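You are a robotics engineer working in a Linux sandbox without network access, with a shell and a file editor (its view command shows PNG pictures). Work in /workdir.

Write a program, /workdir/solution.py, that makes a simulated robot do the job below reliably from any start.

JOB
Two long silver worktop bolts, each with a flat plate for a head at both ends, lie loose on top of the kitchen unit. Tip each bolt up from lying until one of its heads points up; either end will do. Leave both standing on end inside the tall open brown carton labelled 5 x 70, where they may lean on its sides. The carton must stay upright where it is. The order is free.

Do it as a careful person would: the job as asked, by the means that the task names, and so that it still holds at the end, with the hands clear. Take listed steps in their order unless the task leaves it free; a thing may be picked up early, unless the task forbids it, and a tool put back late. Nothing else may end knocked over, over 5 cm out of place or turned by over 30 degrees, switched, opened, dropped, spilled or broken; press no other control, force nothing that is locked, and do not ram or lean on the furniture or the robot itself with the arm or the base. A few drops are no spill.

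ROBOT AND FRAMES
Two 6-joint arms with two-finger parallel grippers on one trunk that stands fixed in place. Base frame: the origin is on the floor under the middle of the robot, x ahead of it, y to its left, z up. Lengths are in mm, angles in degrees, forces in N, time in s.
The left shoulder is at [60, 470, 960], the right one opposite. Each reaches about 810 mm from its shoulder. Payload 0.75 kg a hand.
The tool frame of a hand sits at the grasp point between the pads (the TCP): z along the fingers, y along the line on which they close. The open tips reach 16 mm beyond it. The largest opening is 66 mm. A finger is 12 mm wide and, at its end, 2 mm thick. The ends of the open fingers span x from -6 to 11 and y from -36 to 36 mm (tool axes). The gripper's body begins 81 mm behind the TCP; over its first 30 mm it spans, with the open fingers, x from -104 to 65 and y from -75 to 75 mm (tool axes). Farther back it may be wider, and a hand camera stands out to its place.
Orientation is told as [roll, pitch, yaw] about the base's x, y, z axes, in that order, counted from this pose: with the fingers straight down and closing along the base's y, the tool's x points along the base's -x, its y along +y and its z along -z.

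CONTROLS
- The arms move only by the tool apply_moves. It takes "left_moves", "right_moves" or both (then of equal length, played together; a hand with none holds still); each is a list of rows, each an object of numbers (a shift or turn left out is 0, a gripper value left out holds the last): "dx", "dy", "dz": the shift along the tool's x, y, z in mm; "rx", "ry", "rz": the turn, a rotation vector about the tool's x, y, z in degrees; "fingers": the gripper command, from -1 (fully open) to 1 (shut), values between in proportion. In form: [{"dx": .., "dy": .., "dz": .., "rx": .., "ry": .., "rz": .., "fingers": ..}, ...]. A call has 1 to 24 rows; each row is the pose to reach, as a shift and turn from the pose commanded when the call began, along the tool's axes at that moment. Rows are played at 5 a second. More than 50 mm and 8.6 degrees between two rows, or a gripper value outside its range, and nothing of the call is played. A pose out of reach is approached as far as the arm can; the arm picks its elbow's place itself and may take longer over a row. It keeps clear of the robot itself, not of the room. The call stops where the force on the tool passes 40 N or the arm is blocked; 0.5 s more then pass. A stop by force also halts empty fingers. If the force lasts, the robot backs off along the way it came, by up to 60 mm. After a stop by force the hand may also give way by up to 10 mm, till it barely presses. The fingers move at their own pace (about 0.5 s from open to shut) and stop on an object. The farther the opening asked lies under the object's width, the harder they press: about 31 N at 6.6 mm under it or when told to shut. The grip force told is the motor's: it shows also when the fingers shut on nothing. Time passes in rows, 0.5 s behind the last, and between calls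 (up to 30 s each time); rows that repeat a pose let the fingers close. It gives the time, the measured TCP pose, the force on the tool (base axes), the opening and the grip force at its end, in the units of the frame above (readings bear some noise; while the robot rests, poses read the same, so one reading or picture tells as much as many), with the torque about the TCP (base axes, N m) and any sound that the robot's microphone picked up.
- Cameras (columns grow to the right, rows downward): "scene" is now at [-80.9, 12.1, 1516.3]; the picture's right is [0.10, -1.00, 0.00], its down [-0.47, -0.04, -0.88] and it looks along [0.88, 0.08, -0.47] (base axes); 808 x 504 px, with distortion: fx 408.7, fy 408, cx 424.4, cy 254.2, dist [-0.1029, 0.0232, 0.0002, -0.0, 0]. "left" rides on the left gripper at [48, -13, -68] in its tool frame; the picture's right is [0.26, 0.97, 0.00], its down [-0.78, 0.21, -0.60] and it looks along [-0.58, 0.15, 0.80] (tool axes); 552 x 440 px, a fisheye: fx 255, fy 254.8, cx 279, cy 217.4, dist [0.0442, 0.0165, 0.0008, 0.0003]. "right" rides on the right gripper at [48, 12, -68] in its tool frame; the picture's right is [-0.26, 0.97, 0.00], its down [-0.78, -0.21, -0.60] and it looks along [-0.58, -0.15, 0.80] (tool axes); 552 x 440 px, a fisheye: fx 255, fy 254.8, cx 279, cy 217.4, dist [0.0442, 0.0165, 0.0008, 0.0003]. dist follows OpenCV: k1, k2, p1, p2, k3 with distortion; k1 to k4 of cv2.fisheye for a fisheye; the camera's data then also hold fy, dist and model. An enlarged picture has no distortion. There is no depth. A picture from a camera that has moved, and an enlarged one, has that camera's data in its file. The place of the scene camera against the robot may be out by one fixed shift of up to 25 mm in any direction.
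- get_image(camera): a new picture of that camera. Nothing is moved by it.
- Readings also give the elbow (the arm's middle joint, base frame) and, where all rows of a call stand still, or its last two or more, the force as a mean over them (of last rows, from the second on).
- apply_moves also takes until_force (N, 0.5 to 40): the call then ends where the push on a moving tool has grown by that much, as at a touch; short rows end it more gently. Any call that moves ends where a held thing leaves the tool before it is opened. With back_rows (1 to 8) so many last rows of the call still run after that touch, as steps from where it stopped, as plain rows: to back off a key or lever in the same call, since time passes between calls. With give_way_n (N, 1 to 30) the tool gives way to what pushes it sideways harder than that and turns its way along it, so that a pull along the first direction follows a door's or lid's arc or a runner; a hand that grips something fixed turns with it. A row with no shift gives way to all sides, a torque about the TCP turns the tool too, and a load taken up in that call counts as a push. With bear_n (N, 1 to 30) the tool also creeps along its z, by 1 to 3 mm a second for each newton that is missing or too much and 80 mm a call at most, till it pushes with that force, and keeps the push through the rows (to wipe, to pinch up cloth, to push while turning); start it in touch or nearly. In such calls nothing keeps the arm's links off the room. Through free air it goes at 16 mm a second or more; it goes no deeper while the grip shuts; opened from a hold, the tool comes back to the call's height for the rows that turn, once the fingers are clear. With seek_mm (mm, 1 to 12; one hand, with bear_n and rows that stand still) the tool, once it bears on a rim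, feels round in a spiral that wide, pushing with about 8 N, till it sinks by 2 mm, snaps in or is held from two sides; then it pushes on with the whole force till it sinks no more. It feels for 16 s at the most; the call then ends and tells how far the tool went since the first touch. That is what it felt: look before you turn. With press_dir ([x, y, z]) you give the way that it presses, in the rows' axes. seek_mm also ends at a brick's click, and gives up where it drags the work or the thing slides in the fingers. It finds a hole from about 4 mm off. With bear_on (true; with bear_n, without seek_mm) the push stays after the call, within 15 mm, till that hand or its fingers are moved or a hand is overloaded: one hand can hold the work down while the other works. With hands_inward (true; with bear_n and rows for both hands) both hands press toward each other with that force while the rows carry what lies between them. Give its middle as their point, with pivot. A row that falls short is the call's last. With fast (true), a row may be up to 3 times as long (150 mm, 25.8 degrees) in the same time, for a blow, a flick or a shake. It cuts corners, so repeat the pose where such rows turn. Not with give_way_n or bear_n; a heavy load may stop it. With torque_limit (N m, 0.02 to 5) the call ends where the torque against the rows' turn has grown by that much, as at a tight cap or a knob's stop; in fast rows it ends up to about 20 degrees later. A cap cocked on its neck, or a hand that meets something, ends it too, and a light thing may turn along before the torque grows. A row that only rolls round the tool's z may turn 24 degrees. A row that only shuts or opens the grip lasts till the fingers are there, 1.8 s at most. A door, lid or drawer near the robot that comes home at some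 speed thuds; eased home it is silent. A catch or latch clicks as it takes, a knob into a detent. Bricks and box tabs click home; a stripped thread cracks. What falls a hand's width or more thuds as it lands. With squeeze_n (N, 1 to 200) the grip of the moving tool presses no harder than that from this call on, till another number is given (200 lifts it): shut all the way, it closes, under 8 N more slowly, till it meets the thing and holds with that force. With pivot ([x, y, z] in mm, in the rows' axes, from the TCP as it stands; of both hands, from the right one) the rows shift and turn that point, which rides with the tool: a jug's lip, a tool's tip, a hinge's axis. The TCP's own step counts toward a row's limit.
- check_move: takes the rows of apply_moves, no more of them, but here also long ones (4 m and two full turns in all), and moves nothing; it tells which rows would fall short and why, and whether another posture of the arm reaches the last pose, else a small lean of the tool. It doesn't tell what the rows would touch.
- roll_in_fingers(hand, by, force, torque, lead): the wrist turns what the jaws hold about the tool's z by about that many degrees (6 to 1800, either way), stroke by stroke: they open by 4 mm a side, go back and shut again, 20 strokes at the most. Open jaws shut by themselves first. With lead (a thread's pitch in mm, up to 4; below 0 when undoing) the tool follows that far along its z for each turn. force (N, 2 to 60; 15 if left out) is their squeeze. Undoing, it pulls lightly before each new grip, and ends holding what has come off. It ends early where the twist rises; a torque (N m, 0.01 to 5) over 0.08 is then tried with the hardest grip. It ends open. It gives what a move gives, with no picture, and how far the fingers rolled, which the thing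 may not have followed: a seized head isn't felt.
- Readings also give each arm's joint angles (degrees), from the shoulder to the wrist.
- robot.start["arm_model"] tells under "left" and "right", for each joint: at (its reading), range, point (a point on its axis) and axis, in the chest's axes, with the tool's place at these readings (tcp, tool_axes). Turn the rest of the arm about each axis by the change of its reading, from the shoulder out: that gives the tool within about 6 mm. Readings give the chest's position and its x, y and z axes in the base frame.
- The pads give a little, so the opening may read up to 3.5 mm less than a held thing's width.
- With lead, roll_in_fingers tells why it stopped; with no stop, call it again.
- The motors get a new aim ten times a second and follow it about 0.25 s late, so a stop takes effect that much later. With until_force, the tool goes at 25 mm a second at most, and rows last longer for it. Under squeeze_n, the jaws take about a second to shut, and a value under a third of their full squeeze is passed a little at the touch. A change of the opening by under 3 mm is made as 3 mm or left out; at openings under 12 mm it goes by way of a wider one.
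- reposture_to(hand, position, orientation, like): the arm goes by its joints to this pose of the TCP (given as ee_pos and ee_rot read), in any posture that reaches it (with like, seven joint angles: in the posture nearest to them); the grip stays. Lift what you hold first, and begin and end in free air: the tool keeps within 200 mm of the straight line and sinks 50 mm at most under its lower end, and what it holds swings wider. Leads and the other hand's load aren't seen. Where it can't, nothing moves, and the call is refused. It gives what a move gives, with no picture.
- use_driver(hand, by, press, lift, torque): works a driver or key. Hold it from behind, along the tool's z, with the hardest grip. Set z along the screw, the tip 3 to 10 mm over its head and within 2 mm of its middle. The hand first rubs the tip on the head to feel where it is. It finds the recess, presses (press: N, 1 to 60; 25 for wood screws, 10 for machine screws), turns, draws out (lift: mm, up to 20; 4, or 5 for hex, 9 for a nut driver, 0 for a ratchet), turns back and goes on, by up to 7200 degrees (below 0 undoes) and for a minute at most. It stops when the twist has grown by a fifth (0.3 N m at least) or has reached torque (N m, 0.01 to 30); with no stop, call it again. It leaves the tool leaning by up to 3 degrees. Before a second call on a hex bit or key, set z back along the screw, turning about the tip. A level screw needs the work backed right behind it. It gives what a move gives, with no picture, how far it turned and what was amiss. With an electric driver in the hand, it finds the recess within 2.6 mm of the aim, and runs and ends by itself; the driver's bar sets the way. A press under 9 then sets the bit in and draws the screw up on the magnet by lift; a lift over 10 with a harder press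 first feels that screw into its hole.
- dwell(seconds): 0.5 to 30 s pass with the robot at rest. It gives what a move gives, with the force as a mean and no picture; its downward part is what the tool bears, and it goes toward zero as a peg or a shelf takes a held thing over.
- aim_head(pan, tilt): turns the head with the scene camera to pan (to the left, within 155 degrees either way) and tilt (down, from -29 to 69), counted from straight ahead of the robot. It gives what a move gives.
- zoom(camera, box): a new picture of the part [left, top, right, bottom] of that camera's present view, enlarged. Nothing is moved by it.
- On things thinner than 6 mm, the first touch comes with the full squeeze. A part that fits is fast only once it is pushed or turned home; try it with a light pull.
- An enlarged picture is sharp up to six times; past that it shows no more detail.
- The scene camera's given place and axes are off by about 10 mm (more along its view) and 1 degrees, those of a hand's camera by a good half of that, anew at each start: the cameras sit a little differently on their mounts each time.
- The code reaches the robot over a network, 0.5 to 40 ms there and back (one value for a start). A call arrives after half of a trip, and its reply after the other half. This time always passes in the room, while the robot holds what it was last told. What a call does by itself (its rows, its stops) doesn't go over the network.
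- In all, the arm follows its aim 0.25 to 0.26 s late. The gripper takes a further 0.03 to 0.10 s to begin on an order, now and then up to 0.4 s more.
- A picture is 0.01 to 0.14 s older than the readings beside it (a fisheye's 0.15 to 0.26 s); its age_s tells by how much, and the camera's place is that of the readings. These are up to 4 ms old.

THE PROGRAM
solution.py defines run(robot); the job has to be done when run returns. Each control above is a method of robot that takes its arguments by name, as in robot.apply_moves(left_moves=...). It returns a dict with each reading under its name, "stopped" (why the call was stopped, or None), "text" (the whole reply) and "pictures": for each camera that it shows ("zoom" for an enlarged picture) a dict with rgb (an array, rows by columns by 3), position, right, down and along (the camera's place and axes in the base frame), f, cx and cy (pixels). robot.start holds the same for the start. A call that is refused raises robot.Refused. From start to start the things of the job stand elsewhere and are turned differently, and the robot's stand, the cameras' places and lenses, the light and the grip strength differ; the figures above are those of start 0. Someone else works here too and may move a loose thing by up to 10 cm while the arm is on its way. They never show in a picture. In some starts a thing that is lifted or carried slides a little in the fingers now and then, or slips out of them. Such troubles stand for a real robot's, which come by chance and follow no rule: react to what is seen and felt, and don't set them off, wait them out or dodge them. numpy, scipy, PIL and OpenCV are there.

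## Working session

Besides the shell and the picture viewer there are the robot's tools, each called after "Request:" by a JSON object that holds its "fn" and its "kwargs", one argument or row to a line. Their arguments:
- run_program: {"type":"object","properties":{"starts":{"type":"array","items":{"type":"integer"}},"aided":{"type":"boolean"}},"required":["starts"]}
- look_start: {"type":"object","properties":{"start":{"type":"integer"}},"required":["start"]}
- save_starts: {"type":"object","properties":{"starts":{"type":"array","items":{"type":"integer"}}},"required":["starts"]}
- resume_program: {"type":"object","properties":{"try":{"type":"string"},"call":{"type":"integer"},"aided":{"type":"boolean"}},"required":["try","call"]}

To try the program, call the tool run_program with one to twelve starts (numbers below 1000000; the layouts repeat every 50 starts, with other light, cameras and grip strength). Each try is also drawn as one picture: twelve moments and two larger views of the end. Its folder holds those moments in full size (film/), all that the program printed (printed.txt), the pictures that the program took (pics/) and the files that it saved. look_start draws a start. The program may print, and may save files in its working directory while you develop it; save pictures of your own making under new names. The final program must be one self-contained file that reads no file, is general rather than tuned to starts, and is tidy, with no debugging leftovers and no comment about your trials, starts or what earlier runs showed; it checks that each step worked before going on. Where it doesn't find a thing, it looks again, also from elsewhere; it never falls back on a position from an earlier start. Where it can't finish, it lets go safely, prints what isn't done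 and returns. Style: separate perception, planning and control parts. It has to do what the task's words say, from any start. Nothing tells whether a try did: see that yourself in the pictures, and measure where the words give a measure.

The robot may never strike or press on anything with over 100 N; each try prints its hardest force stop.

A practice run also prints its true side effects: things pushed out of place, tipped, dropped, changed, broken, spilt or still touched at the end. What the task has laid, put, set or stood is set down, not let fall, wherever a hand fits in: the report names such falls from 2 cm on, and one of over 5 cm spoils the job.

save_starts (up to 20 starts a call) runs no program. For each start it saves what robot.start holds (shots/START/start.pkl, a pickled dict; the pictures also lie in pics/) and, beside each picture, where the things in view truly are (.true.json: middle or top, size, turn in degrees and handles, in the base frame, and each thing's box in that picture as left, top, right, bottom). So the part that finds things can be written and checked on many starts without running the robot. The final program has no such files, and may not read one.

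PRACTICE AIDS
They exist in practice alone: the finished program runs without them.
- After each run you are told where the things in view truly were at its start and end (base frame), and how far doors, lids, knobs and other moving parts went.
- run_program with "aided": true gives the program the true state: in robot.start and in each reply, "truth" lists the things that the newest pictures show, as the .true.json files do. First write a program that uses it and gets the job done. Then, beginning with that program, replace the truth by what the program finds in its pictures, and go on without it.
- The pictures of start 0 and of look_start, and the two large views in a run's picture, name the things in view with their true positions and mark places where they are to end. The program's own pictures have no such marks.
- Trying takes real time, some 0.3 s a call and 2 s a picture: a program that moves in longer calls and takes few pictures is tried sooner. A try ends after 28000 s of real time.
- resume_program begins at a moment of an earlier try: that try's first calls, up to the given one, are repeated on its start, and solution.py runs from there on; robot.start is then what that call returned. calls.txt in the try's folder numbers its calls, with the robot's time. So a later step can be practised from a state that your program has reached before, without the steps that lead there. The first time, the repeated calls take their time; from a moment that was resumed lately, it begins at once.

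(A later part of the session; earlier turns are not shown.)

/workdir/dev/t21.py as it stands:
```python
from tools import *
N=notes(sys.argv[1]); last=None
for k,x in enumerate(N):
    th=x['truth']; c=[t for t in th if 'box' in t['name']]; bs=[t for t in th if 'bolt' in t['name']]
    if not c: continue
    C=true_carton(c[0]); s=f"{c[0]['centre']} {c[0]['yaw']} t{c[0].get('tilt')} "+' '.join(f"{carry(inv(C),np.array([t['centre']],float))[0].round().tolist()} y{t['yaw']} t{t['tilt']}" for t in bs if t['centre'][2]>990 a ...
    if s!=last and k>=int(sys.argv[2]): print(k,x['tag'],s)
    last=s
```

Request:
{"fn": "run_program", "kwargs": {
  "starts": [153,159,200,201,202,203,204,205,206,207,208,209],
  "aided": true
}}

```text
start 153: the program ran to its end; ended at 346 s after 221 calls; force stops 0; side effects: none; picture: runs/027_start153/film.png
truly, at the start (base frame, mm): worktop bolt middle [377.0, -164.0, 953.0], turned 47.0 degrees; open box of five by seventy screws middle [373.0, 48.0, 1047.0], turned 159.0 degrees; worktop bolt middle [367.0, 189.0, 954.0], turned -127.0 degrees; brass screw middle [370.0, -316.0, 949.0], turned -90.0 degrees
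truly, at the end (base frame, mm): worktop bolt middle [353.0, 63.0, 1029.0], turned 131.0 degrees; open box of five by seventy screws middle [373.0, 48.0, 1047.0], turned 159.0 degrees; worktop bolt middle [372.0, 60.0, 1021.0], turned -61.0 degrees; brass screw middle [370.0, -316.0, 949.0], turned -90.0 degrees
truly, parts that move: east base cupboard left door turns from 0 (shut) to 100 (open) degrees: 0 at the start, 0 to 0 on the way, 0 at the end; east base cupboard right door turns from 0 (shut) to 100 (open) degrees: 0 at the start, 0 to 0 on the way, 0 at the end
t162 Setback: the right arm stopped short: stopped in row 21 (right hand): the held thing left the tool; the comman
t346 Both bolts stand in the carton.

start 159: the program ran to its end; ended at 260 s after 165 calls; force stops 0; side effects: none; picture: runs/027_start159/film.png
truly, at the start (base frame, mm): worktop bolt middle [425.0, -268.0, 953.0], turned -55.0 degrees; open box of five by seventy screws middle [444.0, -105.0, 1047.0], turned -111.0 degrees; worktop bolt middle [436.0, 107.0, 953.0], turned 129.0 degrees; brass screw middle [420.0, -371.0, 949.0], turned -90.0 degrees; hob unit top drawer middle [517.0, 592.0, 817.0], slid to 0.0 (shut 0.0, open 400.0)
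truly, at the end (base frame, mm): worktop bolt middle [429.0, -125.0, 1020.0], turned -170.0 degrees; open box of five by seventy screws middle [444.0, -106.0, 1047.0], turned -111.0 degrees; worktop bolt middle [441.0, -83.0, 1021.0], turned 122.0 degrees; brass screw middle [420.0, -371.0, 949.0], turned -90.0 degrees; hob unit top drawer middle [517.0, 592.0, 817.0], slid to 0.0 (shut 0.0, open 400.0)
truly, parts that move: hob unit top drawer slides from 0 (shut) to 400 (open) mm: 0 at the start, 0 to 0 on the way, 0 at the end; east base cupboard right door turns from 0 (shut) to 100 (open) degrees: 0 at the start, 0 to 0 on the way, 0 at the end
t260 Both bolts stand in the carton.

start 200: the program ran to its end; ended at 294 s after 188 calls; force stops 0; side effects: none; picture: runs/027_start200/film.png
truly, at the start (base frame, mm): worktop bolt middle [463.0, -225.0, 953.0], turned 76.0 degrees; open box of five by seventy screws middle [487.0, 10.0, 1047.0], turned 133.0 degrees; worktop bolt middle [502.0, 154.0, 953.0], turned -103.0 degrees
truly, at the end (base frame, mm): worktop bolt middle [481.0, 34.0, 1021.0], turned 89.0 degrees; open box of five by seventy screws middle [487.0, 10.0, 1047.0], turned 133.0 degrees; worktop bolt middle [507.0, 3.0, 1021.0], turned 175.0 degrees; brass screw middle [470.0, -339.0, 949.0], turned -90.0 degrees
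truly, parts that move: east base cupboard left door turns from 0 (shut) to 100 (open) degrees: 0 at the start, 0 to 0 on the way, 0 at the end; east base cupboard right door turns from 0 (shut) to 100 (open) degrees: 0 at the start, 0 to 0 on the way, 0 at the end
t294 Both bolts stand in the carton.

start 201: the program ran to its end; ended at 373 s after 239 calls; force stops 0; side effects: none; picture: runs/027_start201/film.png
truly, at the start (base frame, mm): worktop bolt middle [399.0, -346.0, 953.0], turned -98.0 degrees; open box of five by seventy screws middle [398.0, -148.0, 1047.0], turned -75.0 degrees; worktop bolt middle [377.0, 32.0, 953.0], turned 87.0 degrees; brass screw middle [370.0, -485.0, 949.0], turned -90.0 degrees; hob unit top drawer middle [467.0, 642.0, 817.0], slid to 0.0 (shut 0.0, open 400.0)
truly, at the end (base frame, mm): worktop bolt middle [380.0, -137.0, 1020.0], turned 156.0 degrees; open box of five by seventy screws middle [398.0, -148.0, 1047.0], turned -75.0 degrees; worktop bolt middle [387.0, -158.0, 1020.0], turned -62.0 degrees; brass screw middle [370.0, -485.0, 949.0], turned -90.0 degrees; hob unit top drawer middle [467.0, 642.0, 817.0], slid to 0.0 (shut 0.0, open 400.0)
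truly, parts that move: hob unit top drawer slides from 0 (shut) to 400 (open) mm: 0 at the start, 0 to 0 on the way, 0 at the end; east base cupboard right door turns from 0 (shut) to 100 (open) degrees: 0 at the start, 0 to 0 on the way, 0 at the end; east base cupboard left door turns from 0 (shut) to 100 (open) degrees: 0 at the start, 0 to 0 on the way, 0 at the end
t52 Setback: the right arm stopped short: stopped in row 5 (right hand): the held thing left the tool; the command
t198 Setback: the left arm stopped short: stopped in row 6 (left hand): the held thing left the tool; the commanded
t373 Both bolts stand in the carton.

start 202: the program ran to its end; ended at 254 s after 159 calls; force stops 0; side effects: none; picture: runs/027_start202/film.png
truly, at the start (base frame, mm): worktop bolt middle [390.0, -356.0, 953.0], turned 86.0 degrees; open box of five by seventy screws middle [375.0, -191.0, 1048.0], turned -65.0 degrees; worktop bolt middle [358.0, 7.0, 953.0], turned 83.0 degrees; brass screw middle [370.0, -521.0, 949.0], turned -90.0 degrees; hob unit top drawer middle [467.0, 642.0, 817.0], slid to 0.0 (shut 0.0, open 400.0)
truly, at the end (base frame, mm): worktop bolt middle [372.0, -213.0, 1021.0], turned 57.0 degrees; open box of five by seventy screws middle [374.0, -193.0, 1048.0], turned -65.0 degrees; worktop bolt middle [354.0, -176.0, 1022.0], turned 171.0 degrees; brass screw middle [370.0, -521.0, 949.0], turned -90.0 degrees; hob unit top drawer middle [467.0, 642.0, 817.0], slid to 0.0 (shut 0.0, open 400.0)
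truly, parts that move: hob unit top drawer slides from 0 (shut) to 400 (open) mm: 0 at the start, 0 to 0 on the way, 0 at the end; east base cupboard right door turns from 0 (shut) to 100 (open) degrees: 0 at the start, 0 to 0 on the way, 0 at the end; east base cupboard left door turns from 0 (shut) to 100 (open) degrees: 0 at the start, 0 to 0 on the way, 0 at the end
t254 Both bolts stand in the carton.

start 203: the program ran to its end; ended at 388 s after 249 calls; force stops 0; side effects: none; picture: runs/027_start203/film.png
truly, at the start (base frame, mm): worktop bolt middle [377.0, -164.0, 953.0], turned 47.0 degrees; open box of five by seventy screws middle [373.0, 48.0, 1047.0], turned 159.0 degrees; worktop bolt middle [367.0, 189.0, 954.0], turned -127.0 degrees; brass screw middle [370.0, -316.0, 949.0], turned -90.0 degrees
truly, at the end (base frame, mm): worktop bolt middle [355.0, 71.0, 1021.0], turned 136.0 degrees; open box of five by seventy screws middle [373.0, 48.0, 1047.0], turned 159.0 degrees; worktop bolt middle [391.0, 55.0, 1021.0], turned -150.0 degrees; brass screw middle [370.0, -316.0, 949.0], turned -90.0 degrees
truly, parts that move: east base cupboard left door turns from 0 (shut) to 100 (open) degrees: 0 at the start, 0 to 0 on the way, 0 at the end; east base cupboard right door turns from 0 (shut) to 100 (open) degrees: 0 at the start, 0 to 0 on the way, 0 at the end
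t167 Setback: the right arm stopped short: stopped in row 19 (right hand): the held thing left the tool; the comman
t215 Setback: the right arm stopped short: stopped in row 6 (right hand): the held thing left the tool; the command
t388 Both bolts stand in the carton.

start 204: the program ran to its end; ended at 304 s after 193 calls; force stops 0; side effects: none; picture: runs/027_start204/film.png
truly, at the start (base frame, mm): worktop bolt middle [404.0, -184.0, 953.0], turned 104.0 degrees; open box of five by seventy screws middle [434.0, -32.0, 1047.0], turned -69.0 degrees; worktop bolt middle [386.0, 159.0, 954.0], turned 90.0 degrees; hob unit top drawer middle [517.0, 642.0, 817.0], slid to 0.0 (shut 0.0, open 400.0)
truly, at the end (base frame, mm): worktop bolt middle [421.0, -20.0, 1021.0], turned -20.0 degrees; open box of five by seventy screws middle [434.0, -32.0, 1047.0], turned -70.0 degrees; worktop bolt middle [434.0, -52.0, 1021.0], turned -151.0 degrees; brass screw middle [420.0, -331.0, 949.0], turned -90.0 degrees; hob unit top drawer middle [517.0, 642.0, 817.0], slid to 0.0 (shut 0.0, open 400.0)
truly, parts that move: hob unit top drawer slides from 0 (shut) to 400 (open) mm: 0 at the start, 0 to 0 on the way, 0 at the end; east base cupboard right door turns from 0 (shut) to 100 (open) degrees: 0 at the start, 0 to 0 on the way, 0 at the end
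t36 Setback: the bolt is not where it was.
t304 Both bolts stand in the carton.

start 205: the program ran to its end; ended at 248 s after 152 calls; force stops 0; side effects: none; picture: runs/027_start205/film.png
truly, at the start (base frame, mm): worktop bolt middle [450.0, -324.0, 953.0], turned 74.0 degrees; open box of five by seventy screws middle [438.0, -136.0, 1047.0], turned -127.0 degrees; worktop bolt middle [429.0, 82.0, 953.0], turned -82.0 degrees; brass screw middle [420.0, -457.0, 949.0], turned -90.0 degrees; hob unit top drawer middle [517.0, 592.0, 817.0], slid to 0.0 (shut 0.0, open 400.0)
truly, at the end (base frame, mm): worktop bolt middle [445.0, -117.0, 1021.0], turned -70.0 degrees; open box of five by seventy screws middle [438.0, -136.0, 1047.0], turned -127.0 degrees; worktop bolt middle [419.0, -142.0, 1021.0], turned 9.0 degrees; brass screw middle [420.0, -457.0, 949.0], turned -90.0 degrees; hob unit top drawer middle [517.0, 592.0, 817.0], slid to 0.0 (shut 0.0, open 400.0)
truly, parts that move: hob unit top drawer slides from 0 (shut) to 400 (open) mm: 0 at the start, 0 to 0 on the way, 0 at the end; east base cupboard right door turns from 0 (shut) to 100 (open) degrees: 0 at the start, 0 to 0 on the way, 0 at the end
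t248 Both bolts stand in the carton.

start 206: the program ran to its end; ended at 259 s after 160 calls; force stops 0; side effects: none; picture: runs/027_start206/film.png
truly, at the start (base frame, mm): worktop bolt middle [357.0, -222.0, 953.0], turned 103.0 degrees; open box of five by seventy screws middle [396.0, -72.0, 1047.0], turned 115.0 degrees; worktop bolt middle [338.0, 70.0, 954.0], turned -89.0 degrees; brass screw middle [370.0, -447.0, 949.0], turned -90.0 degrees; hob unit top drawer middle [467.0, 642.0, 817.0], slid to 0.0 (shut 0.0, open 400.0)
truly, at the end (base frame, mm): open box of five by seventy screws middle [398.0, -71.0, 1047.0], turned 112.0 degrees; worktop bolt middle [417.0, -91.0, 1021.0], turned 167.0 degrees; brass screw middle [370.0, -447.0, 949.0], turned -90.0 degrees; hob unit top drawer middle [467.0, 642.0, 817.0], slid to 0.0 (shut 0.0, open 400.0)
truly, parts that move: hob unit top drawer slides from 0 (shut) to 400 (open) mm: 0 at the start, 0 to 0 on the way, 0 at the end; east base cupboard left door turns from 0 (shut) to 100 (open) degrees: 0 at the start, 0 to 0 on the way, 0 at the end; east base cupboard right door turns from 0 (shut) to 100 (open) degrees: 0 at the start, 0 to 0 on the way, 0 at the end
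t259 Both bolts stand in the carton.

start 207: the program ran to its end; ended at 356 s after 236 calls; force stops 0; side effects: none; picture: runs/027_start207/film.png
truly, at the start (base frame, mm): worktop bolt middle [459.0, -184.0, 953.0], turned 102.0 degrees; open box of five by seventy screws middle [474.0, -1.0, 1047.0], turned 87.0 degrees; worktop bolt middle [495.0, 168.0, 953.0], turned 102.0 degrees; brass screw middle [470.0, -312.0, 949.0], turned -90.0 degrees
truly, at the end (base frame, mm): worktop bolt middle [485.0, -26.0, 1021.0], turned 137.0 degrees; open box of five by seventy screws middle [474.0, -1.0, 1047.0], turned 87.0 degrees; worktop bolt middle [485.0, 19.0, 1021.0], turned -7.0 degrees; brass screw middle [470.0, -312.0, 949.0], turned -90.0 degrees
truly, parts that move: east base cupboard right door turns from 0 (shut) to 100 (open) degrees: 0 at the start, 0 to 0 on the way, 0 at the end; east base cupboard left door turns from 0 (shut) to 100 (open) degrees: 0 at the start, 0 to 0 on the way, 0 at the end
t147 Setback: the bolt is not where it was.
t190 Setback: the left arm stopped short: stopped in row 8 (left hand): the held thing left the tool; the commanded
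t227 Setback: the left arm stopped short: stopped in row 6 (left hand): the held thing left the tool; the commanded
t356 Both bolts stand in the carton.

start 208: the program ran to its end; ended at 297 s after 178 calls; force stops 0; side effects: none; picture: runs/027_start208/film.png
truly, at the start (base frame, mm): worktop bolt middle [432.0, -193.0, 953.0], turned -53.0 degrees; open box of five by seventy screws middle [416.0, 22.0, 1047.0], turned -90.0 degrees; worktop bolt middle [445.0, 184.0, 953.0], turned 79.0 degrees; brass screw middle [420.0, -401.0, 949.0], turned -90.0 degrees
truly, at the end (base frame, mm): worktop bolt middle [408.0, 3.0, 1021.0], turned -167.0 degrees; open box of five by seventy screws middle [416.0, 22.0, 1047.0], turned -90.0 degrees; worktop bolt middle [408.0, 42.0, 1021.0], turned 143.0 degrees; brass screw middle [420.0, -401.0, 949.0], turned -90.0 degrees
truly, parts that move: east base cupboard left door turns from 0 (shut) to 100 (open) degrees: 0 at the start, 0 to 0 on the way, 0 at the end; east base cupboard right door turns from 0 (shut) to 100 (open) degrees: 0 at the start, 0 to 0 on the way, 0 at the end
t37 Setback: the bolt is not where it was.
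t297 Both bolts stand in the carton.

start 209: the program ran to its end; ended at 255 s after 156 calls; force stops 0; side effects: none; picture: runs/027_start209/film.png
truly, at the start (base frame, mm): worktop bolt middle [425.0, -268.0, 953.0], turned -55.0 degrees; open box of five by seventy screws middle [444.0, -105.0, 1047.0], turned -111.0 degrees; worktop bolt middle [436.0, 107.0, 953.0], turned 129.0 degrees; brass screw middle [420.0, -371.0, 949.0], turned -90.0 degrees; hob unit top drawer middle [517.0, 592.0, 817.0], slid to 0.0 (shut 0.0, open 400.0)
truly, at the end (base frame, mm): worktop bolt middle [430.0, -124.0, 1020.0], turned -167.0 degrees; open box of five by seventy screws middle [444.0, -106.0, 1047.0], turned -111.0 degrees; worktop bolt middle [442.0, -83.0, 1021.0], turned 160.0 degrees; brass screw middle [420.0, -371.0, 949.0], turned -90.0 degrees; hob unit top drawer middle [517.0, 592.0, 817.0], slid to 0.0 (shut 0.0, open 400.0)
truly, parts that move: hob unit top drawer slides from 0 (shut) to 400 (open) mm: 0 at the start, 0 to 0 on the way, 0 at the end; east base cupboard right door turns from 0 (shut) to 100 (open) degrees: 0 at the start, 0 to 0 on the way, 0 at the end
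t255 Both bolts stand in the carton.
```

```bash
cd /workdir; cat runs/027_start153/log.txt | cut -c1-150; tail -32 runs/027_start206/log.txt | cut -c1-150
```

```text
mount 0.7 [ 13.   -4.8 -13.9]
mount 0.67 [ 5.1  5.  -7.8]
#0 c5 t6 carton 0.79 n182 
#1 c7 t10 carton 0.79 n182 
#2 c9 t15 carton again 0.81 n182 [-0.  -0.1 -0.1  0.8 -0.6 -0. ]
#3 c13 t18 lying 0.75 n182 
#4 c17 t22 lying 0.74 n177 
pick left -1 -0.06 [0. 0. 0.]
#5 c20 t27 before hand 0.66 n321 [21.2 17.8 -3.9  4.   4.1  1.3]
#6 c22 t31 still lying 0.74 n182 
#7 c25 t34 before hand 0.64 n155 [-2.  -4.1  0.4  0.6 -0.5 -0.6]
#8 c29 t37 before hand 0.64 n144 [ 0.2 -0.8  0.1  0.2 -0.3 -0.2]
#9 c33 t41 before hand 0.64 n130 [ 0.1 -0.6 -0.2  0.4 -0.5 -0.1]
pinch miss: out, up, aside [ 0.3 -2.5  1.2] 
opening 4.8
#10 c37 t48 in hand 0.75 n120 [ 0.5  0.3 -0.2  0.1 -0.   0.1]
held [-0.3  0.3 -2.2 -0.4 -0.3 -0.3]
deliver left -0.06 -inf
#11 c41 t57 in hand 0.59 n120 [ 0.7  0.1  0.6 -1.5  0.  -0.2]
held [-1.2 -0.4 -1.9  1.  -0.3  0.2]
#12 c49 t63 register 0.74 n183 
#13 c49 t63 register 0.76 n176 
#14 c49 t63 register 0.75 n182 
   shown [148, 95, 149]
#15 c49 t63 stereo 0.69 n442 [-3.7 -2.4 -8.8  0.9  1.2 10.9]
   vs truth: centre [-1.4 -1.   2.2] tilt 87.9 89
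slide [0.5 0.8 6. ]
placing -0.06 sight 0.87 side 90.0 foot [[-8.   2.2  3. ]] up [ -7.4 -10.7 134.4]
#16 c56 t74 in hand 0.56 n119 [ 0.6  0.7 -0.4 -3.5  0.  -0.9]
held [-0.7 -1.1 -2.8  9.2 -0.  -0.5]
#17 c62 t81 register 0.76 n183 
#18 c62 t81 register 0.76 n176 
#19 c62 t81 register 0.76 n182 
   shown [132, 144, 136]
#20 c62 t81 stereo 0.72 n421 [ 3.2  0.1 -3.1 -0.6 -0.6 -0.1]
   vs truth: centre [0.1 0.1 1.7] tilt 89.2 91
   foot miss [ 2.4 -0.3 -1.3]
#21 c69 t91 register 0.79 n183 
#22 c69 t91 register 0.79 n176 
#23 c69 t91 register 0.80 n182 
   shown [101, 95, 119]
#24 c69 t91 stereo 0.74 n309 [-3.9 -0.   1.  -0.  -0.2  0.1]
   vs truth: centre [-0.6 -0.1  0.1] tilt 90.0 90
   foot miss [-4.1 -0.8 -1.9]
#25 c76 t102 register 0.78 n167 
#26 c76 t102 register 0.80 n164 
#27 c76 t102 register 0.81 n166 
   shown [41, 29, 56]
#28 c76 t102 stereo 0.64 n130 [-2.6 -0.9  2.3  0.2  0.1 -0.3]
   vs truth: centre [ 2.7 -0.3 -0.8] tilt 84.3 93
   foot miss [-0.8  1.1  0.6]
   foot miss [-0.8  1.1  0.6]
   foot miss [-0.8  1.1  0.6]
lookout left -0.81
#29 c81 t114 peek 0.76 n194 [-24.3   7.6  -3.5  -1.8  -1.1  -0.9]
#30 c82 t114 standing 0.75 n104 
    support 54 foot 3.3
   vs truth: centre [ 0.  -0.2 -0.1] tilt 80.3 93
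#31 c86 t124 carton again 0.80 n182 [-0.1 -0.   0.1  0.8 -0.6  0.1]
#32 c88 t126 lying 0.73 n177 
pick right -1 -1.96 [-0.  0.  9.]
#33 c91 t143 before hand 0.61 n342 [ 4.2  8.   2.1 -0.4 -0.1 -1.3]
#34 c93 t145 still lying 0.73 n177 
#35 c96 t148 before hand 0.66 n159 [ 1.8 -0.7 -0.3 -0.1 -0.  -0.1]
#36 c100 t152 before hand 0.69 n150 [ 0.7 -0.2 -0.6 -0.  -0.  -0. ]
#37 c104 t155 before hand 0.66 n130 [ 2.  -0.1  1.  -0.1 -0.1 -0.7]
pinch miss: out, up, aside [-0.  -1.4 -0.4] 
opening 4.8
   t 162.0 [ 376.7 -240.8 1034.7] 
Setback: the right arm stopped short: stopped in row 21 (right hand): the held thing left the tool; the commanded pose is now the measured one.
The bolt has slipped out of the fingers.
#38 c109 t167 carton again 0.81 n182 [ 0.   0.  -0.   0.8 -0.6 -0. ]
#39 c113 t171 lying 0.43 n102 
#40 c115 t172 lying 0.35 n142 
#41 c119 t176 lying 0.70 n182 
pick right -1 -1.5 [0. 0. 0.]
#42 c122 t194 before hand 0.66 n348 [-5.4 -3.3 -0.1  0.   0.4 -1.6]
#43 c124 t196 still lying 0.69 n181 
#44 c127 t199 before hand 0.64 n164 [ 2.   0.6  1.9  0.3 -0.4 -0.2]
#45 c132 t204 before hand 0.64 n153 [ 0.8  1.1 -0.2 -0.6 -0.2  0.3]
#46 c136 t207 before hand 0.53 n136 [ 3.3  0.1  0.9  0.  -0.1  0.2]
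pinch miss: out, up, aside [-0.1 -1.7  1.3] 
opening 4.8
#47 c140 t213 in hand 0.77 n127 [-1.7  0.1 -0.1  0.9  0.1  0.1]
held [ 0.   0.1 -1.6 -1.  -0.2 -0.1]
deliver right -inf -1.5
#48 c144 t221 in hand 0.48 n128 [ 1.1  0.6 -0.4  0.4 -0.   0.5]
held [-0.8  0.4 -2.5 -1.6 -0.2  0.1]
#49 c148 t232 before hand 0.70 n348 [-8.1  6.5  9.  -8.8  2.7 -0. ]
#50 c151 t237 before hand 0.72 n189 [-2.3 -2.3 -2.4  0.7 -0.3 -1. ]
#51 c157 t243 before hand 0.72 n184 [-0.2 -0.7  0.1  0.2 -0.   0.1]
#52 c160 t246 before hand 0.77 n176 [ 0.5 -1.3 -0.2  0.1  0.2 -0.4]
pinch miss: out, up, aside [ 1.  -1.6  1.4] 
opening 4.8
#53 c166 t254 in hand 0.75 n143 [ 1.5  0.7  1.3 -0.4 -0.   0.2]
held [ 1.2 -0.  -1.9 -0.3 -0.1  0. ]
deliver left -0.53 -inf
#54 c170 t266 in hand 0.69 n143 [ 0.3 -0.3 -0.3  3.9 -0.   1.6]
held [ 1.4 -0.6 -2.3  3.9 -0.1 -0.1]
#55 c176 t272 register 0.77 n183 
#56 c176 t272 register 0.79 n176 
#57 c176 t272 register 0.78 n182 
   shown [72, 130, 84]
#58 c176 t272 stereo 0.75 n248 [11.9 13.8 -3.6  0.  -2.4 -2.7]
   vs truth: centre [-0.2  0.3  1.7] tilt 87.7 92
slide [-0. -0. -0.]
placing -0.46 sight 0.73 side 140.0 foot [[20.2 -5.7  1.5]] up [ -0.   0. 135.]
#59 c182 t283 in hand 0.61 n153 [ 0.2 -0.1  0.3  4.7 -0.   2. ]
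held [ 1.5 -0.9 -1.7  4.8 -0.1 -0.1]
#60 c188 t290 register 0.78 n183 
#61 c188 t290 register 0.76 n176 
#62 c188 t290 register 0.77 n182 
   shown [79, 129, 112]
#63 c188 t290 stereo 0.66 n359 [-2.1 -0.8 -6.3  0.9  0.9 -1.1]
   vs truth: centre [-1.2 -0.2  1.1] tilt 88.9 89
   foot miss [-5.2 -0.6 -4.9]
#64 c191 t293 in hand 0.61 n153 [ 0.3 -0.2  0.1  5.4 -0.   2.3]
held [ 1.5 -1.1 -2.   5.6 -0.1 -0.2]
#65 c197 t299 register 0.76 n183 
#66 c197 t299 register 0.77 n176 
#67 c197 t299 register 0.76 n182 
   shown [79, 130, 112]
#68 c197 t299 stereo 0.69 n326 [ 1.1 -0.1 -0.7  0.1 -0.2 -1.2]
   vs truth: centre [-0.6  0.   0.9] tilt 89.7 90
   foot miss [ 0.9 -0.4  0.9]
#69 c204 t309 register 0.76 n163 
#70 c204 t309 register 0.78 n176 
#71 c204 t309 register 0.72 n175 
   shown [11, 76, 46]
#72 c204 t309 stereo 0.59 n155 [ 1.6 -0.9  1.6  0.  -0.5 -0.4]
   vs truth: centre [0.5 0.1 0. ] tilt 89.6 91
   foot miss [ 2.1 -0.5  2. ]
#73 c211 t320 register 0.73 n138 
#74 c211 t320 register 0.73 n148 
#75 c211 t320 register 0.74 n143 
   shown [16, 39, 35]
#76 c211 t320 stereo 0.47 n109 [ 0.3 -1.7  1.   0.1  0.  -0. ]
   vs truth: centre [ 2.  -0.8 -1.1] tilt 89.1 90
   foot miss [ 5.2 -1.9  8.4]
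   foot miss [ 5.2 -1.9  8.4]
   farther in
   foot miss [ 4.6 -0.7  9. ]
   foot miss [ 4.6 -0.7  9. ]
lookout left -0.52
#77 c217 t335 peek 0.82 n171 [  8.3 -11.3  -1.6   1.7   1.3   1.4]
#78 c218 t335 standing 0.68 n129 
    support 56 foot -3.0
   vs truth: centre [-1.1 -2.4 -0.8] tilt 76.9 101
#79 c218 t335 standing 0.69 n86 
    support 40 foot 8.9
   vs truth: centre [-2.5 -3.1 -7.9] tilt 81.5 97
#80 c221 t346 carton again 0.81 n182 [ 0.1  0.  -0.1  0.8 -0.6 -0. ]
Both bolts stand in the carton.
#47 c131 t200 register 0.81 n158 
   shown [139, 124, 134]
#48 c131 t200 stereo 0.72 n390 [-0.9 -1.8  0.3 -0.3 -0.1 -0.5]
   vs truth: centre [ 1.8 -0.4 -0.7] tilt 66.2 114
   foot miss [ 1.1  0.7 -0.3]
#49 c138 t210 register 0.83 n162 
#50 c138 t210 register 0.81 n154 
#51 c138 t210 register 0.81 n158 
   shown [85, 61, 80]
#52 c138 t210 stereo 0.78 n231 [-1.2  0.1  0.5 -0.5  0.5 -1.2]
   vs truth: centre [ 0.1 -0.3 -0. ] tilt 66.2 114
   foot miss [-0.8 -0.8  1.3]
#53 c145 t220 register 0.86 n162 
#54 c145 t220 register 0.81 n154 
#55 c145 t220 register 0.81 n158 
   shown [7, 0, 1]
#56 c145 t220 stereo 0.36 n10 [ 0.5  1.4 -0.1  0.   0.   0. ]
   foot miss [-0.3  5.1 14.4]
   foot miss [-0.3  5.1 14.4]
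   farther in
   foot miss [-1.1  4.9  4.6]
   foot miss [0.7 2.  4.4]
lookout right -1.08
#57 c155 t243 peek 0.72 n157 [-5.9 16.4  5.8 -4.6 -1.7 -0.4]
#58 c156 t243 standing 0.74 n148 
    support 73 foot 6.7
   vs truth: centre [-0.6  0.5  0.3] tilt 82.7 96
#59 c156 t243 standing 0.71 n93 
    support 46 foot 4.2
   vs truth: centre [-0.4  0.6  0.1] tilt 81.3 85
#60 c160 t259 carton again 0.82 n156 [ 1.2  0.1  0.2  0.6 -0.6 -2.6]
Both bolts stand in the carton.
```

View /workdir/runs/027_start153/film.png

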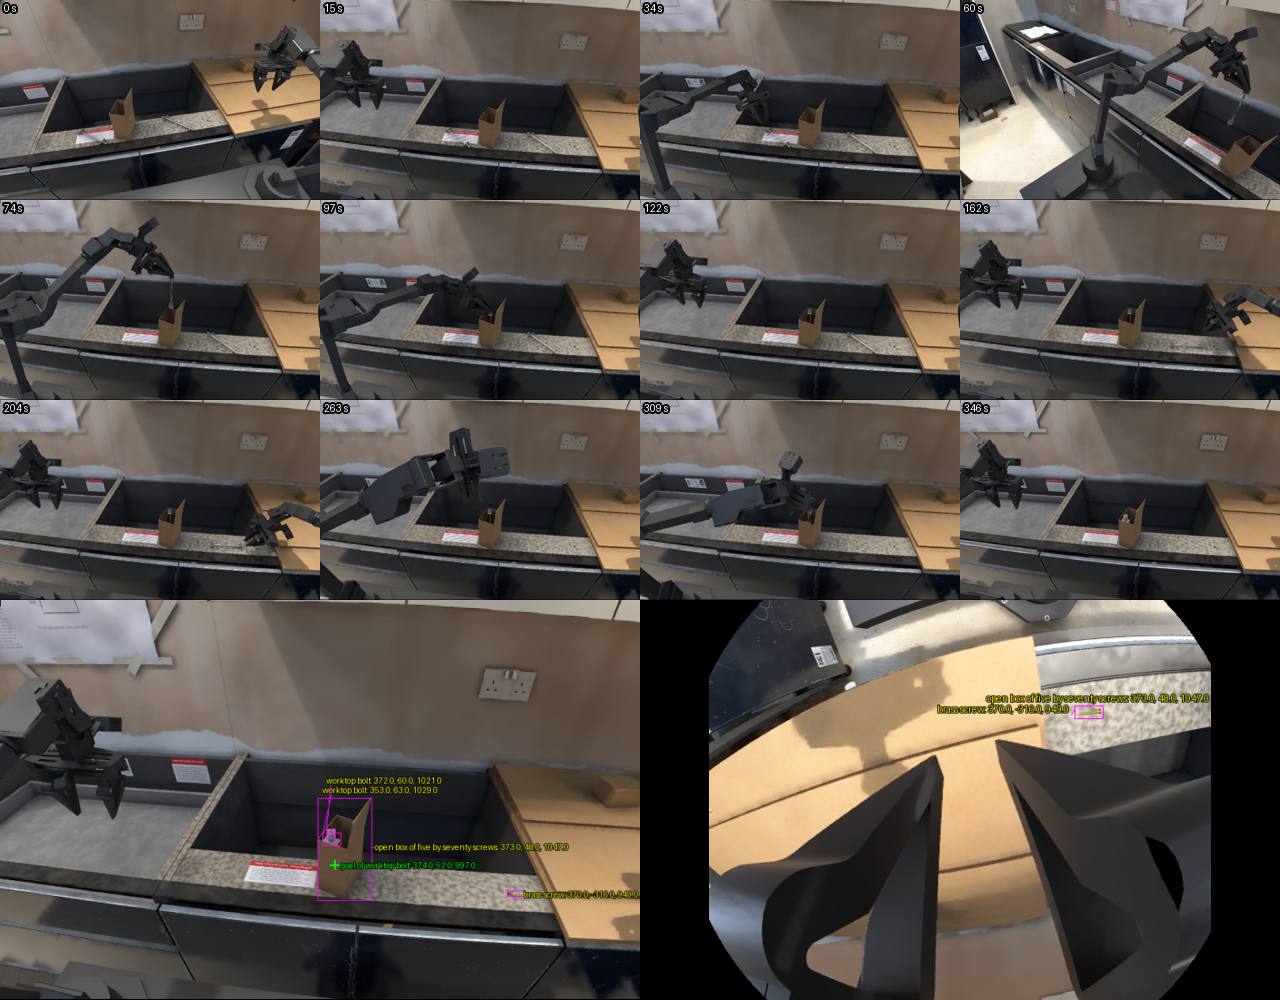

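```bash
cd /workdir/dev; cat show.py; python show.py 3 480 027_153:30:0r 027_153:78:0r 027_153:79:0 027_153:76:0 027_153:76:1 027_153:76:2; python t21.py 027_start153 0 | tail -30
```

```text
"""show.py cols size run:note[:view] ...   (view -1 default; suffix r = raw)"""
from tools import *
cols,size=int(sys.argv[1]),int(sys.argv[2]); ims=[]; cache={}
for a in sys.argv[3:]:
    raw=a.endswith('r'); f=a.rstrip('r').split(':'); 
    if f[0]: run=f[0].replace('_','_start')
    n=cache.setdefault(run,None) or notes(run); cache[run]=n; x=n[int(f[1])]; v=unpack(x['views'][int(f[2]) if len(f)>2 else -1])
    g=np.log(0.45)/np.log(np.clip(np.percentile(v.rgb,70),20,115)/255); v.rgb=(255*(v.rgb/255.)**g).astype(np.uint8)
    ims.append(label(fitin(draw(v,[] if raw or x['pose'] is None else [(globals()[x['shape']],x['pose'])],1),(size,size if v.size[0]<600 else size)),f"{run} #{f[1]} {x['tag']} {x['score'] or 0:.2f}"))
montage(ims,cols)
0 carton [373.0, 48.0, 1047.0] 159.0 t0 
11 in hand [373.0, 48.0, 1047.0] 159.0 t0 [20.0, -81.0, 237.0] y148.0 t89
12 register [373.0, 48.0, 1047.0] 159.0 t0 [20.0, -81.0, 238.0] y147.0 t89
16 in hand [373.0, 48.0, 1047.0] 159.0 t0 [-1.0, -1.0, 240.0] y-36.0 t91
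17 register [373.0, 48.0, 1047.0] 159.0 t0 [-1.0, -1.0, 239.0] y-40.0 t91
21 register [373.0, 48.0, 1047.0] 159.0 t0 [3.0, 2.0, 173.0] y-98.0 t90
25 register [373.0, 48.0, 1047.0] 159.0 t0 [-9.0, -4.0, 79.0] y-150.0 t93
29 peek [373.0, 48.0, 1047.0] 159.0 t0 [-14.0, -7.0, 76.0] y-153.0 t93
54 in hand [373.0, 48.0, 1047.0] 159.0 t0 [104.0, -29.0, 246.0] y168.0 t92 [-14.0, -7.0, 76.0] y-153.0 t93
55 register [373.0, 48.0, 1047.0] 159.0 t0 [104.0, -29.0, 247.0] y168.0 t92 [-14.0, -7.0, 76.0] y-153.0 t93
59 in hand [373.0, 48.0, 1047.0] 159.0 t0 [24.0, 3.0, 236.0] y-45.0 t89 [-14.0, -7.0, 76.0] y-153.0 t93
60 register [373.0, 48.0, 1047.0] 159.0 t0 [23.0, 2.0, 236.0] y-46.0 t89 [-14.0, -7.0, 76.0] y-153.0 t93
64 in hand [373.0, 48.0, 1047.0] 159.0 t0 [20.0, -0.0, 242.0] y-166.0 t90 [-14.0, -7.0, 76.0] y-153.0 t93
69 register [373.0, 48.0, 1047.0] 159.0 t0 [20.0, -0.0, 177.0] y169.0 t91 [-14.0, -7.0, 76.0] y-153.0 t93
73 register [373.0, 48.0, 1047.0] 159.0 t0 [18.0, -6.0, 86.0] y-146.0 t90 [-6.0, -7.0, 76.0] y-106.0 t97
77 peek [373.0, 48.0, 1047.0] 159.0 t0 [24.0, -3.0, 84.0] y131.0 t97 [5.0, -7.0, 76.0] y-61.0 t101
```

View /workdir/dbg/m.png

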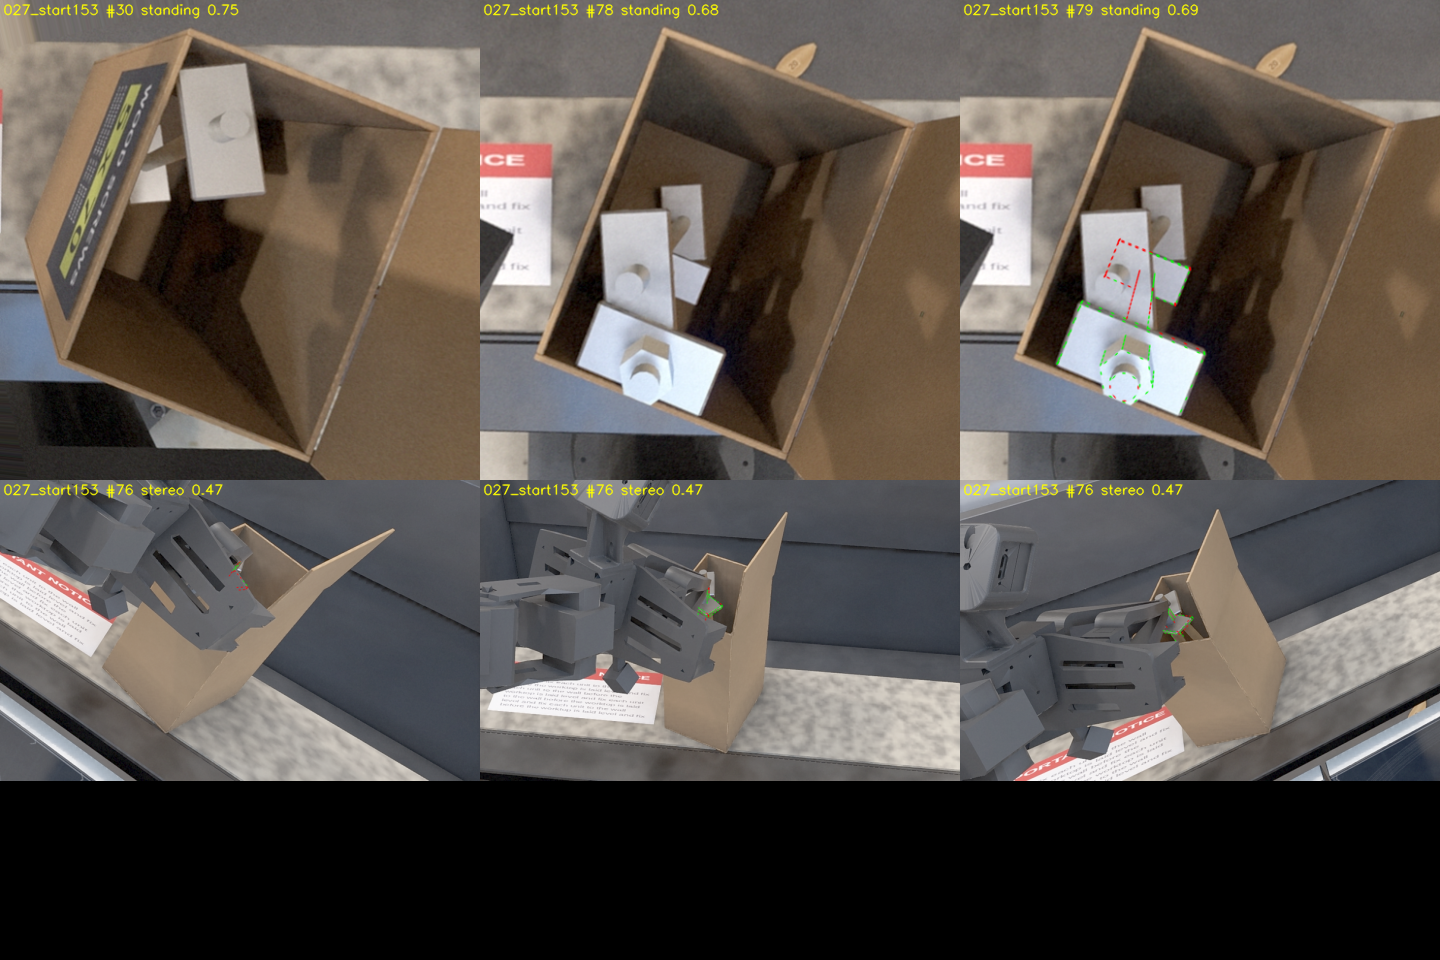

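```bash
cd /workdir/dev; cat t10.py t21.py t31.py; grep -c "farther in" ../runs/02[4-7]_start*/log.txt | grep -v ':0'
```

```text
from tools import *
class R: pass
import os; ALL=os.environ.get('ALL')
def setup(s):
    st=pickle.load(open(f'../shots/{s}/start.pkl','rb')); r=R(); r.start=st
    tj=json.load(open(glob.glob(f'../shots/{s}/pics/*scene.true.json')[0])); tj=tj if isinstance(tj,list) else tj['things']
    arms=[Arm(r,'left'),Arm(r,'right')]; P=Planner(arms)
    P.carton=true_carton([t for t in tj if 'box' in t['name']][0]); P.lying=[true_bolt(t) for t in tj if 'bolt' in t['name']]
    pan=heading(P.carton[:3,3]-[-87,0,0]); P.head_eyes=np.array([-206.,0,1499])+119*level(pan+np.array([0,-40,40])); P.lenses=Cameras(r,arms).lenses
    P.middle=np.mean([p[0,3] for _,p in P.things()])
    return arms,P
def goto(P,A,pose,held=None):
    q=A.joints_for(pose); a0=A.aim; st=P.route(A,q,held); A.aim=q; A.reading=pose
    d=st[0]-(.8*a0+.2*q); return '~' if np.abs(d).max()>1 else ''
def put(A,pose): A.aim=A.joints_for(pose); A.reading=pose
def lean_in(P,b,end):
    L=inv(P.carton)@b; foot=L[:3,3]-75*end*L[:3,0]; foot[2]=1.5; up=end*L[:3,0]; half=np.abs(L[:3,:3])@PLATE_HALF
    top=np.r_[np.sign(up[:2])*(CARTON_HALF-CARD-half[:2]),135]; new=unit(top-foot); R=rot(np.degrees(np.cross(up,new)))
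    return P.carton@make_pose(foot+75*new,R@L[:3,:3])
def sim(arms,P):
    out=[]
    while P.lying:
        t0=time.time(); k=P.next_pick([]); t1=time.time()
        if k is None: out.append('NO PICK'); break
        A=k.arm; end=k.end; o=f'{A.side[0]}{end:+d} {k.worth:.2f} ({t1-t0:.1f}s)'
        try:
            o+=str(goto(P,A,way_in(k.bolt,end,k.grip)[0])); P.lying=[b for b in P.lying if b is not k.bolt]; up=P.lift(A,k.bolt,k.grip)[-1]; put(A,up); B=up@inv(k.grip); o+=f' lift{(B-k.bolt)[:2,3].round()} h{heading(k.bolt[:3,0])%180:.0f}>{heading(B[:3,0])%180:.0f} out{np.abs(carry(B,BOLT.corners)[:,0]-P.middle).max():.0f} r{clearance(BOLT,up@inv(k.grip),P.things()):.0f}'
            lean=np.degrees(np.arcsin(abs(k.grip[0,2]))); held=inv(stub_grip(end,5*round(lean/5)))
            pl=P.placing(A,held,end); ow=P.worth_by_other(A,end); o+=f' lean{lean:.0f} own {pl.worth:.2f} oth {ow:.2f}'
            if pl.worth<ow:
                t0=time.time(); h=P.handover(A,held,end); o+=f' HAND {h.worth:.2f} {(h.bolt[:3,3]-[P.carton[0,3],0,945]).round().tolist()} roll{np.degrees(np.arccos(h.bolt[2,2])):.0f} ({time.time()-t0:.1f}s)'
                o+=str(goto(P,A,h.bolt@inv(held),held)); B=P.other(A); o+=str(goto(P,B,way_in(h.bolt,-end,h.grip)[0])); put(B,h.bolt@h.grip)
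                put(A,way_off(h.bolt,end,inv(held))); o+=str(goto(P,A,A.model.pose(A.home)))
                A,held,end=B,inv(h.grip),-end; pl=P.placing(A,held,end)
            if pl.worth==-np.inf: out.append(o+' NO PLACE'); break
            L=inv(P.carton)@pl.bolt; foot=L[:3,3]-75*end*L[:3,0]
            o+=f' foot{foot.round().astype(int).tolist()} slant{angle_between(end*(pl.above@held)[:3,0],Z):.0f} room{P.room_to_walls(pl.inside@held).min():.0f}/{P.room_to_standing(np.linspace(np.vstack([[pl.above],pl.inside,pl.down[:-1]])@held,np.vstack([pl.inside,pl.down])@held,7)).min():.0f}'
            o+=str(goto(P,A,pl.beside,held))+f' side{pl.side:.0f} sight{pl.sight:.2f}'
            if pl.sight<.4 or ALL:
                B=P.other(A); t0=time.time(); w,pose=P.watch_post(B,P.lenses[B],held,pl); o+=f' WATCH {w:.2f} {(pose[:3,3]-P.carton[:3,3]).round()} ({time.time()-t0:.1f}s)'
                if w>-np.inf: o+=str(goto(P,B,pose)); goto(P,B,B.model.pose(B.home))
            put(A,pl.away[-1]); P.standing.append(lean_in(P,pl.bolt,end)); o+=str(goto(P,A,A.model.pose(A.home)))
        except Setback as e: out.append(o+' '+str(e)); break
        out.append(o)
    return out
if __name__=='__main__':
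    for s in map(int,sys.argv[1:]):
        arms,P=setup(s); print(s,P.carton[:2,3].round(),round(heading(P.carton[:3,0]))); 
        for o in sim(arms,P): print('    ',o,flush=True)
from tools import *
N=notes(sys.argv[1]); last=None
for k,x in enumerate(N):
    th=x['truth']; c=[t for t in th if 'box' in t['name']]; bs=[t for t in th if 'bolt' in t['name']]
    if not c: continue
    C=true_carton(c[0]); s=f"{c[0]['centre']} {c[0]['yaw']} t{c[0].get('tilt')} "+' '.join(f"{carry(inv(C),np.array([t['centre']],float))[0].round().tolist()} y{t['yaw']} t{t['tilt']}" for t in bs if t['centre'][2]>990 and np.linalg.norm(t['centre'][:2]-C[:2,3])<130)
    if s!=last and k>=int(sys.argv[2]): print(k,x['tag'],s)
    last=s
"""collect: planned resting place of first bolt vs. where it came to rest; and second's outcome"""
from tools import *
import re,os
out=[]
for d in sorted(glob.glob('/workdir/runs/01[3-8]_start*')):
    if not os.path.exists(d+'/data.pkl') or not os.path.exists(d+'/log.txt'): continue
    N=notes(os.path.basename(d)); L=open(d+'/log.txt').read().splitlines()
    carton=None; first=None; laststereo=None; pl=[]; 
    for l in L:
        if l.startswith('placing'): pl.append(l)
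        m=re.match(r'#(\d+) ',l)
        if m:
            x=N[int(m.group(1))]
            if x['tag'] in('carton','carton again') and x['pose'] is not None and x['score']>.62: carton=upright(x['pose'])
            if x['tag']=='stereo' and x['score']>.45 and first is None: laststereo=inv(carton)@x['pose']
            if x['tag']=='standing' and first is None and pl and x['pose'] is not None:
                first=inv(carton)@x['pose']; plan=pl[-1]; n1=len(pl)
    if first is None: continue
    s=np.sign(first[2,0]); foot=first[:3,3]-75*s*first[:3,0]; top=first[:3,3]+60*s*first[:3,0]
    jam=sum('does not get down' in l for l in L)
    f=lambda l: re.sub(r'\s+',' ',l[l.index('side'):])
    print(os.path.basename(d),'cy',round(heading(carton[:3,0])),f(plan),'plate',round(heading(laststereo[:3,1])%180),'=> foot',foot[:2].round(),'top',top[:2].round(),'plate',round(heading(first[:3,1])%180),'nut','up' if s>0 else 'dn','| jams',jam,f(pl[n1]) if len(pl)>n1 else '')
    out.append((os.path.basename(d),carton,first))
pickle.dump(out,open('firsts.pkl','wb'))
../runs/025_start122/log.txt:1
../runs/025_start129/log.txt:1
../runs/026_start172/log.txt:1
../runs/026_start175/log.txt:1
../runs/027_start153/log.txt:1
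../runs/027_start206/log.txt:1
../runs/027_start209/log.txt:1
```

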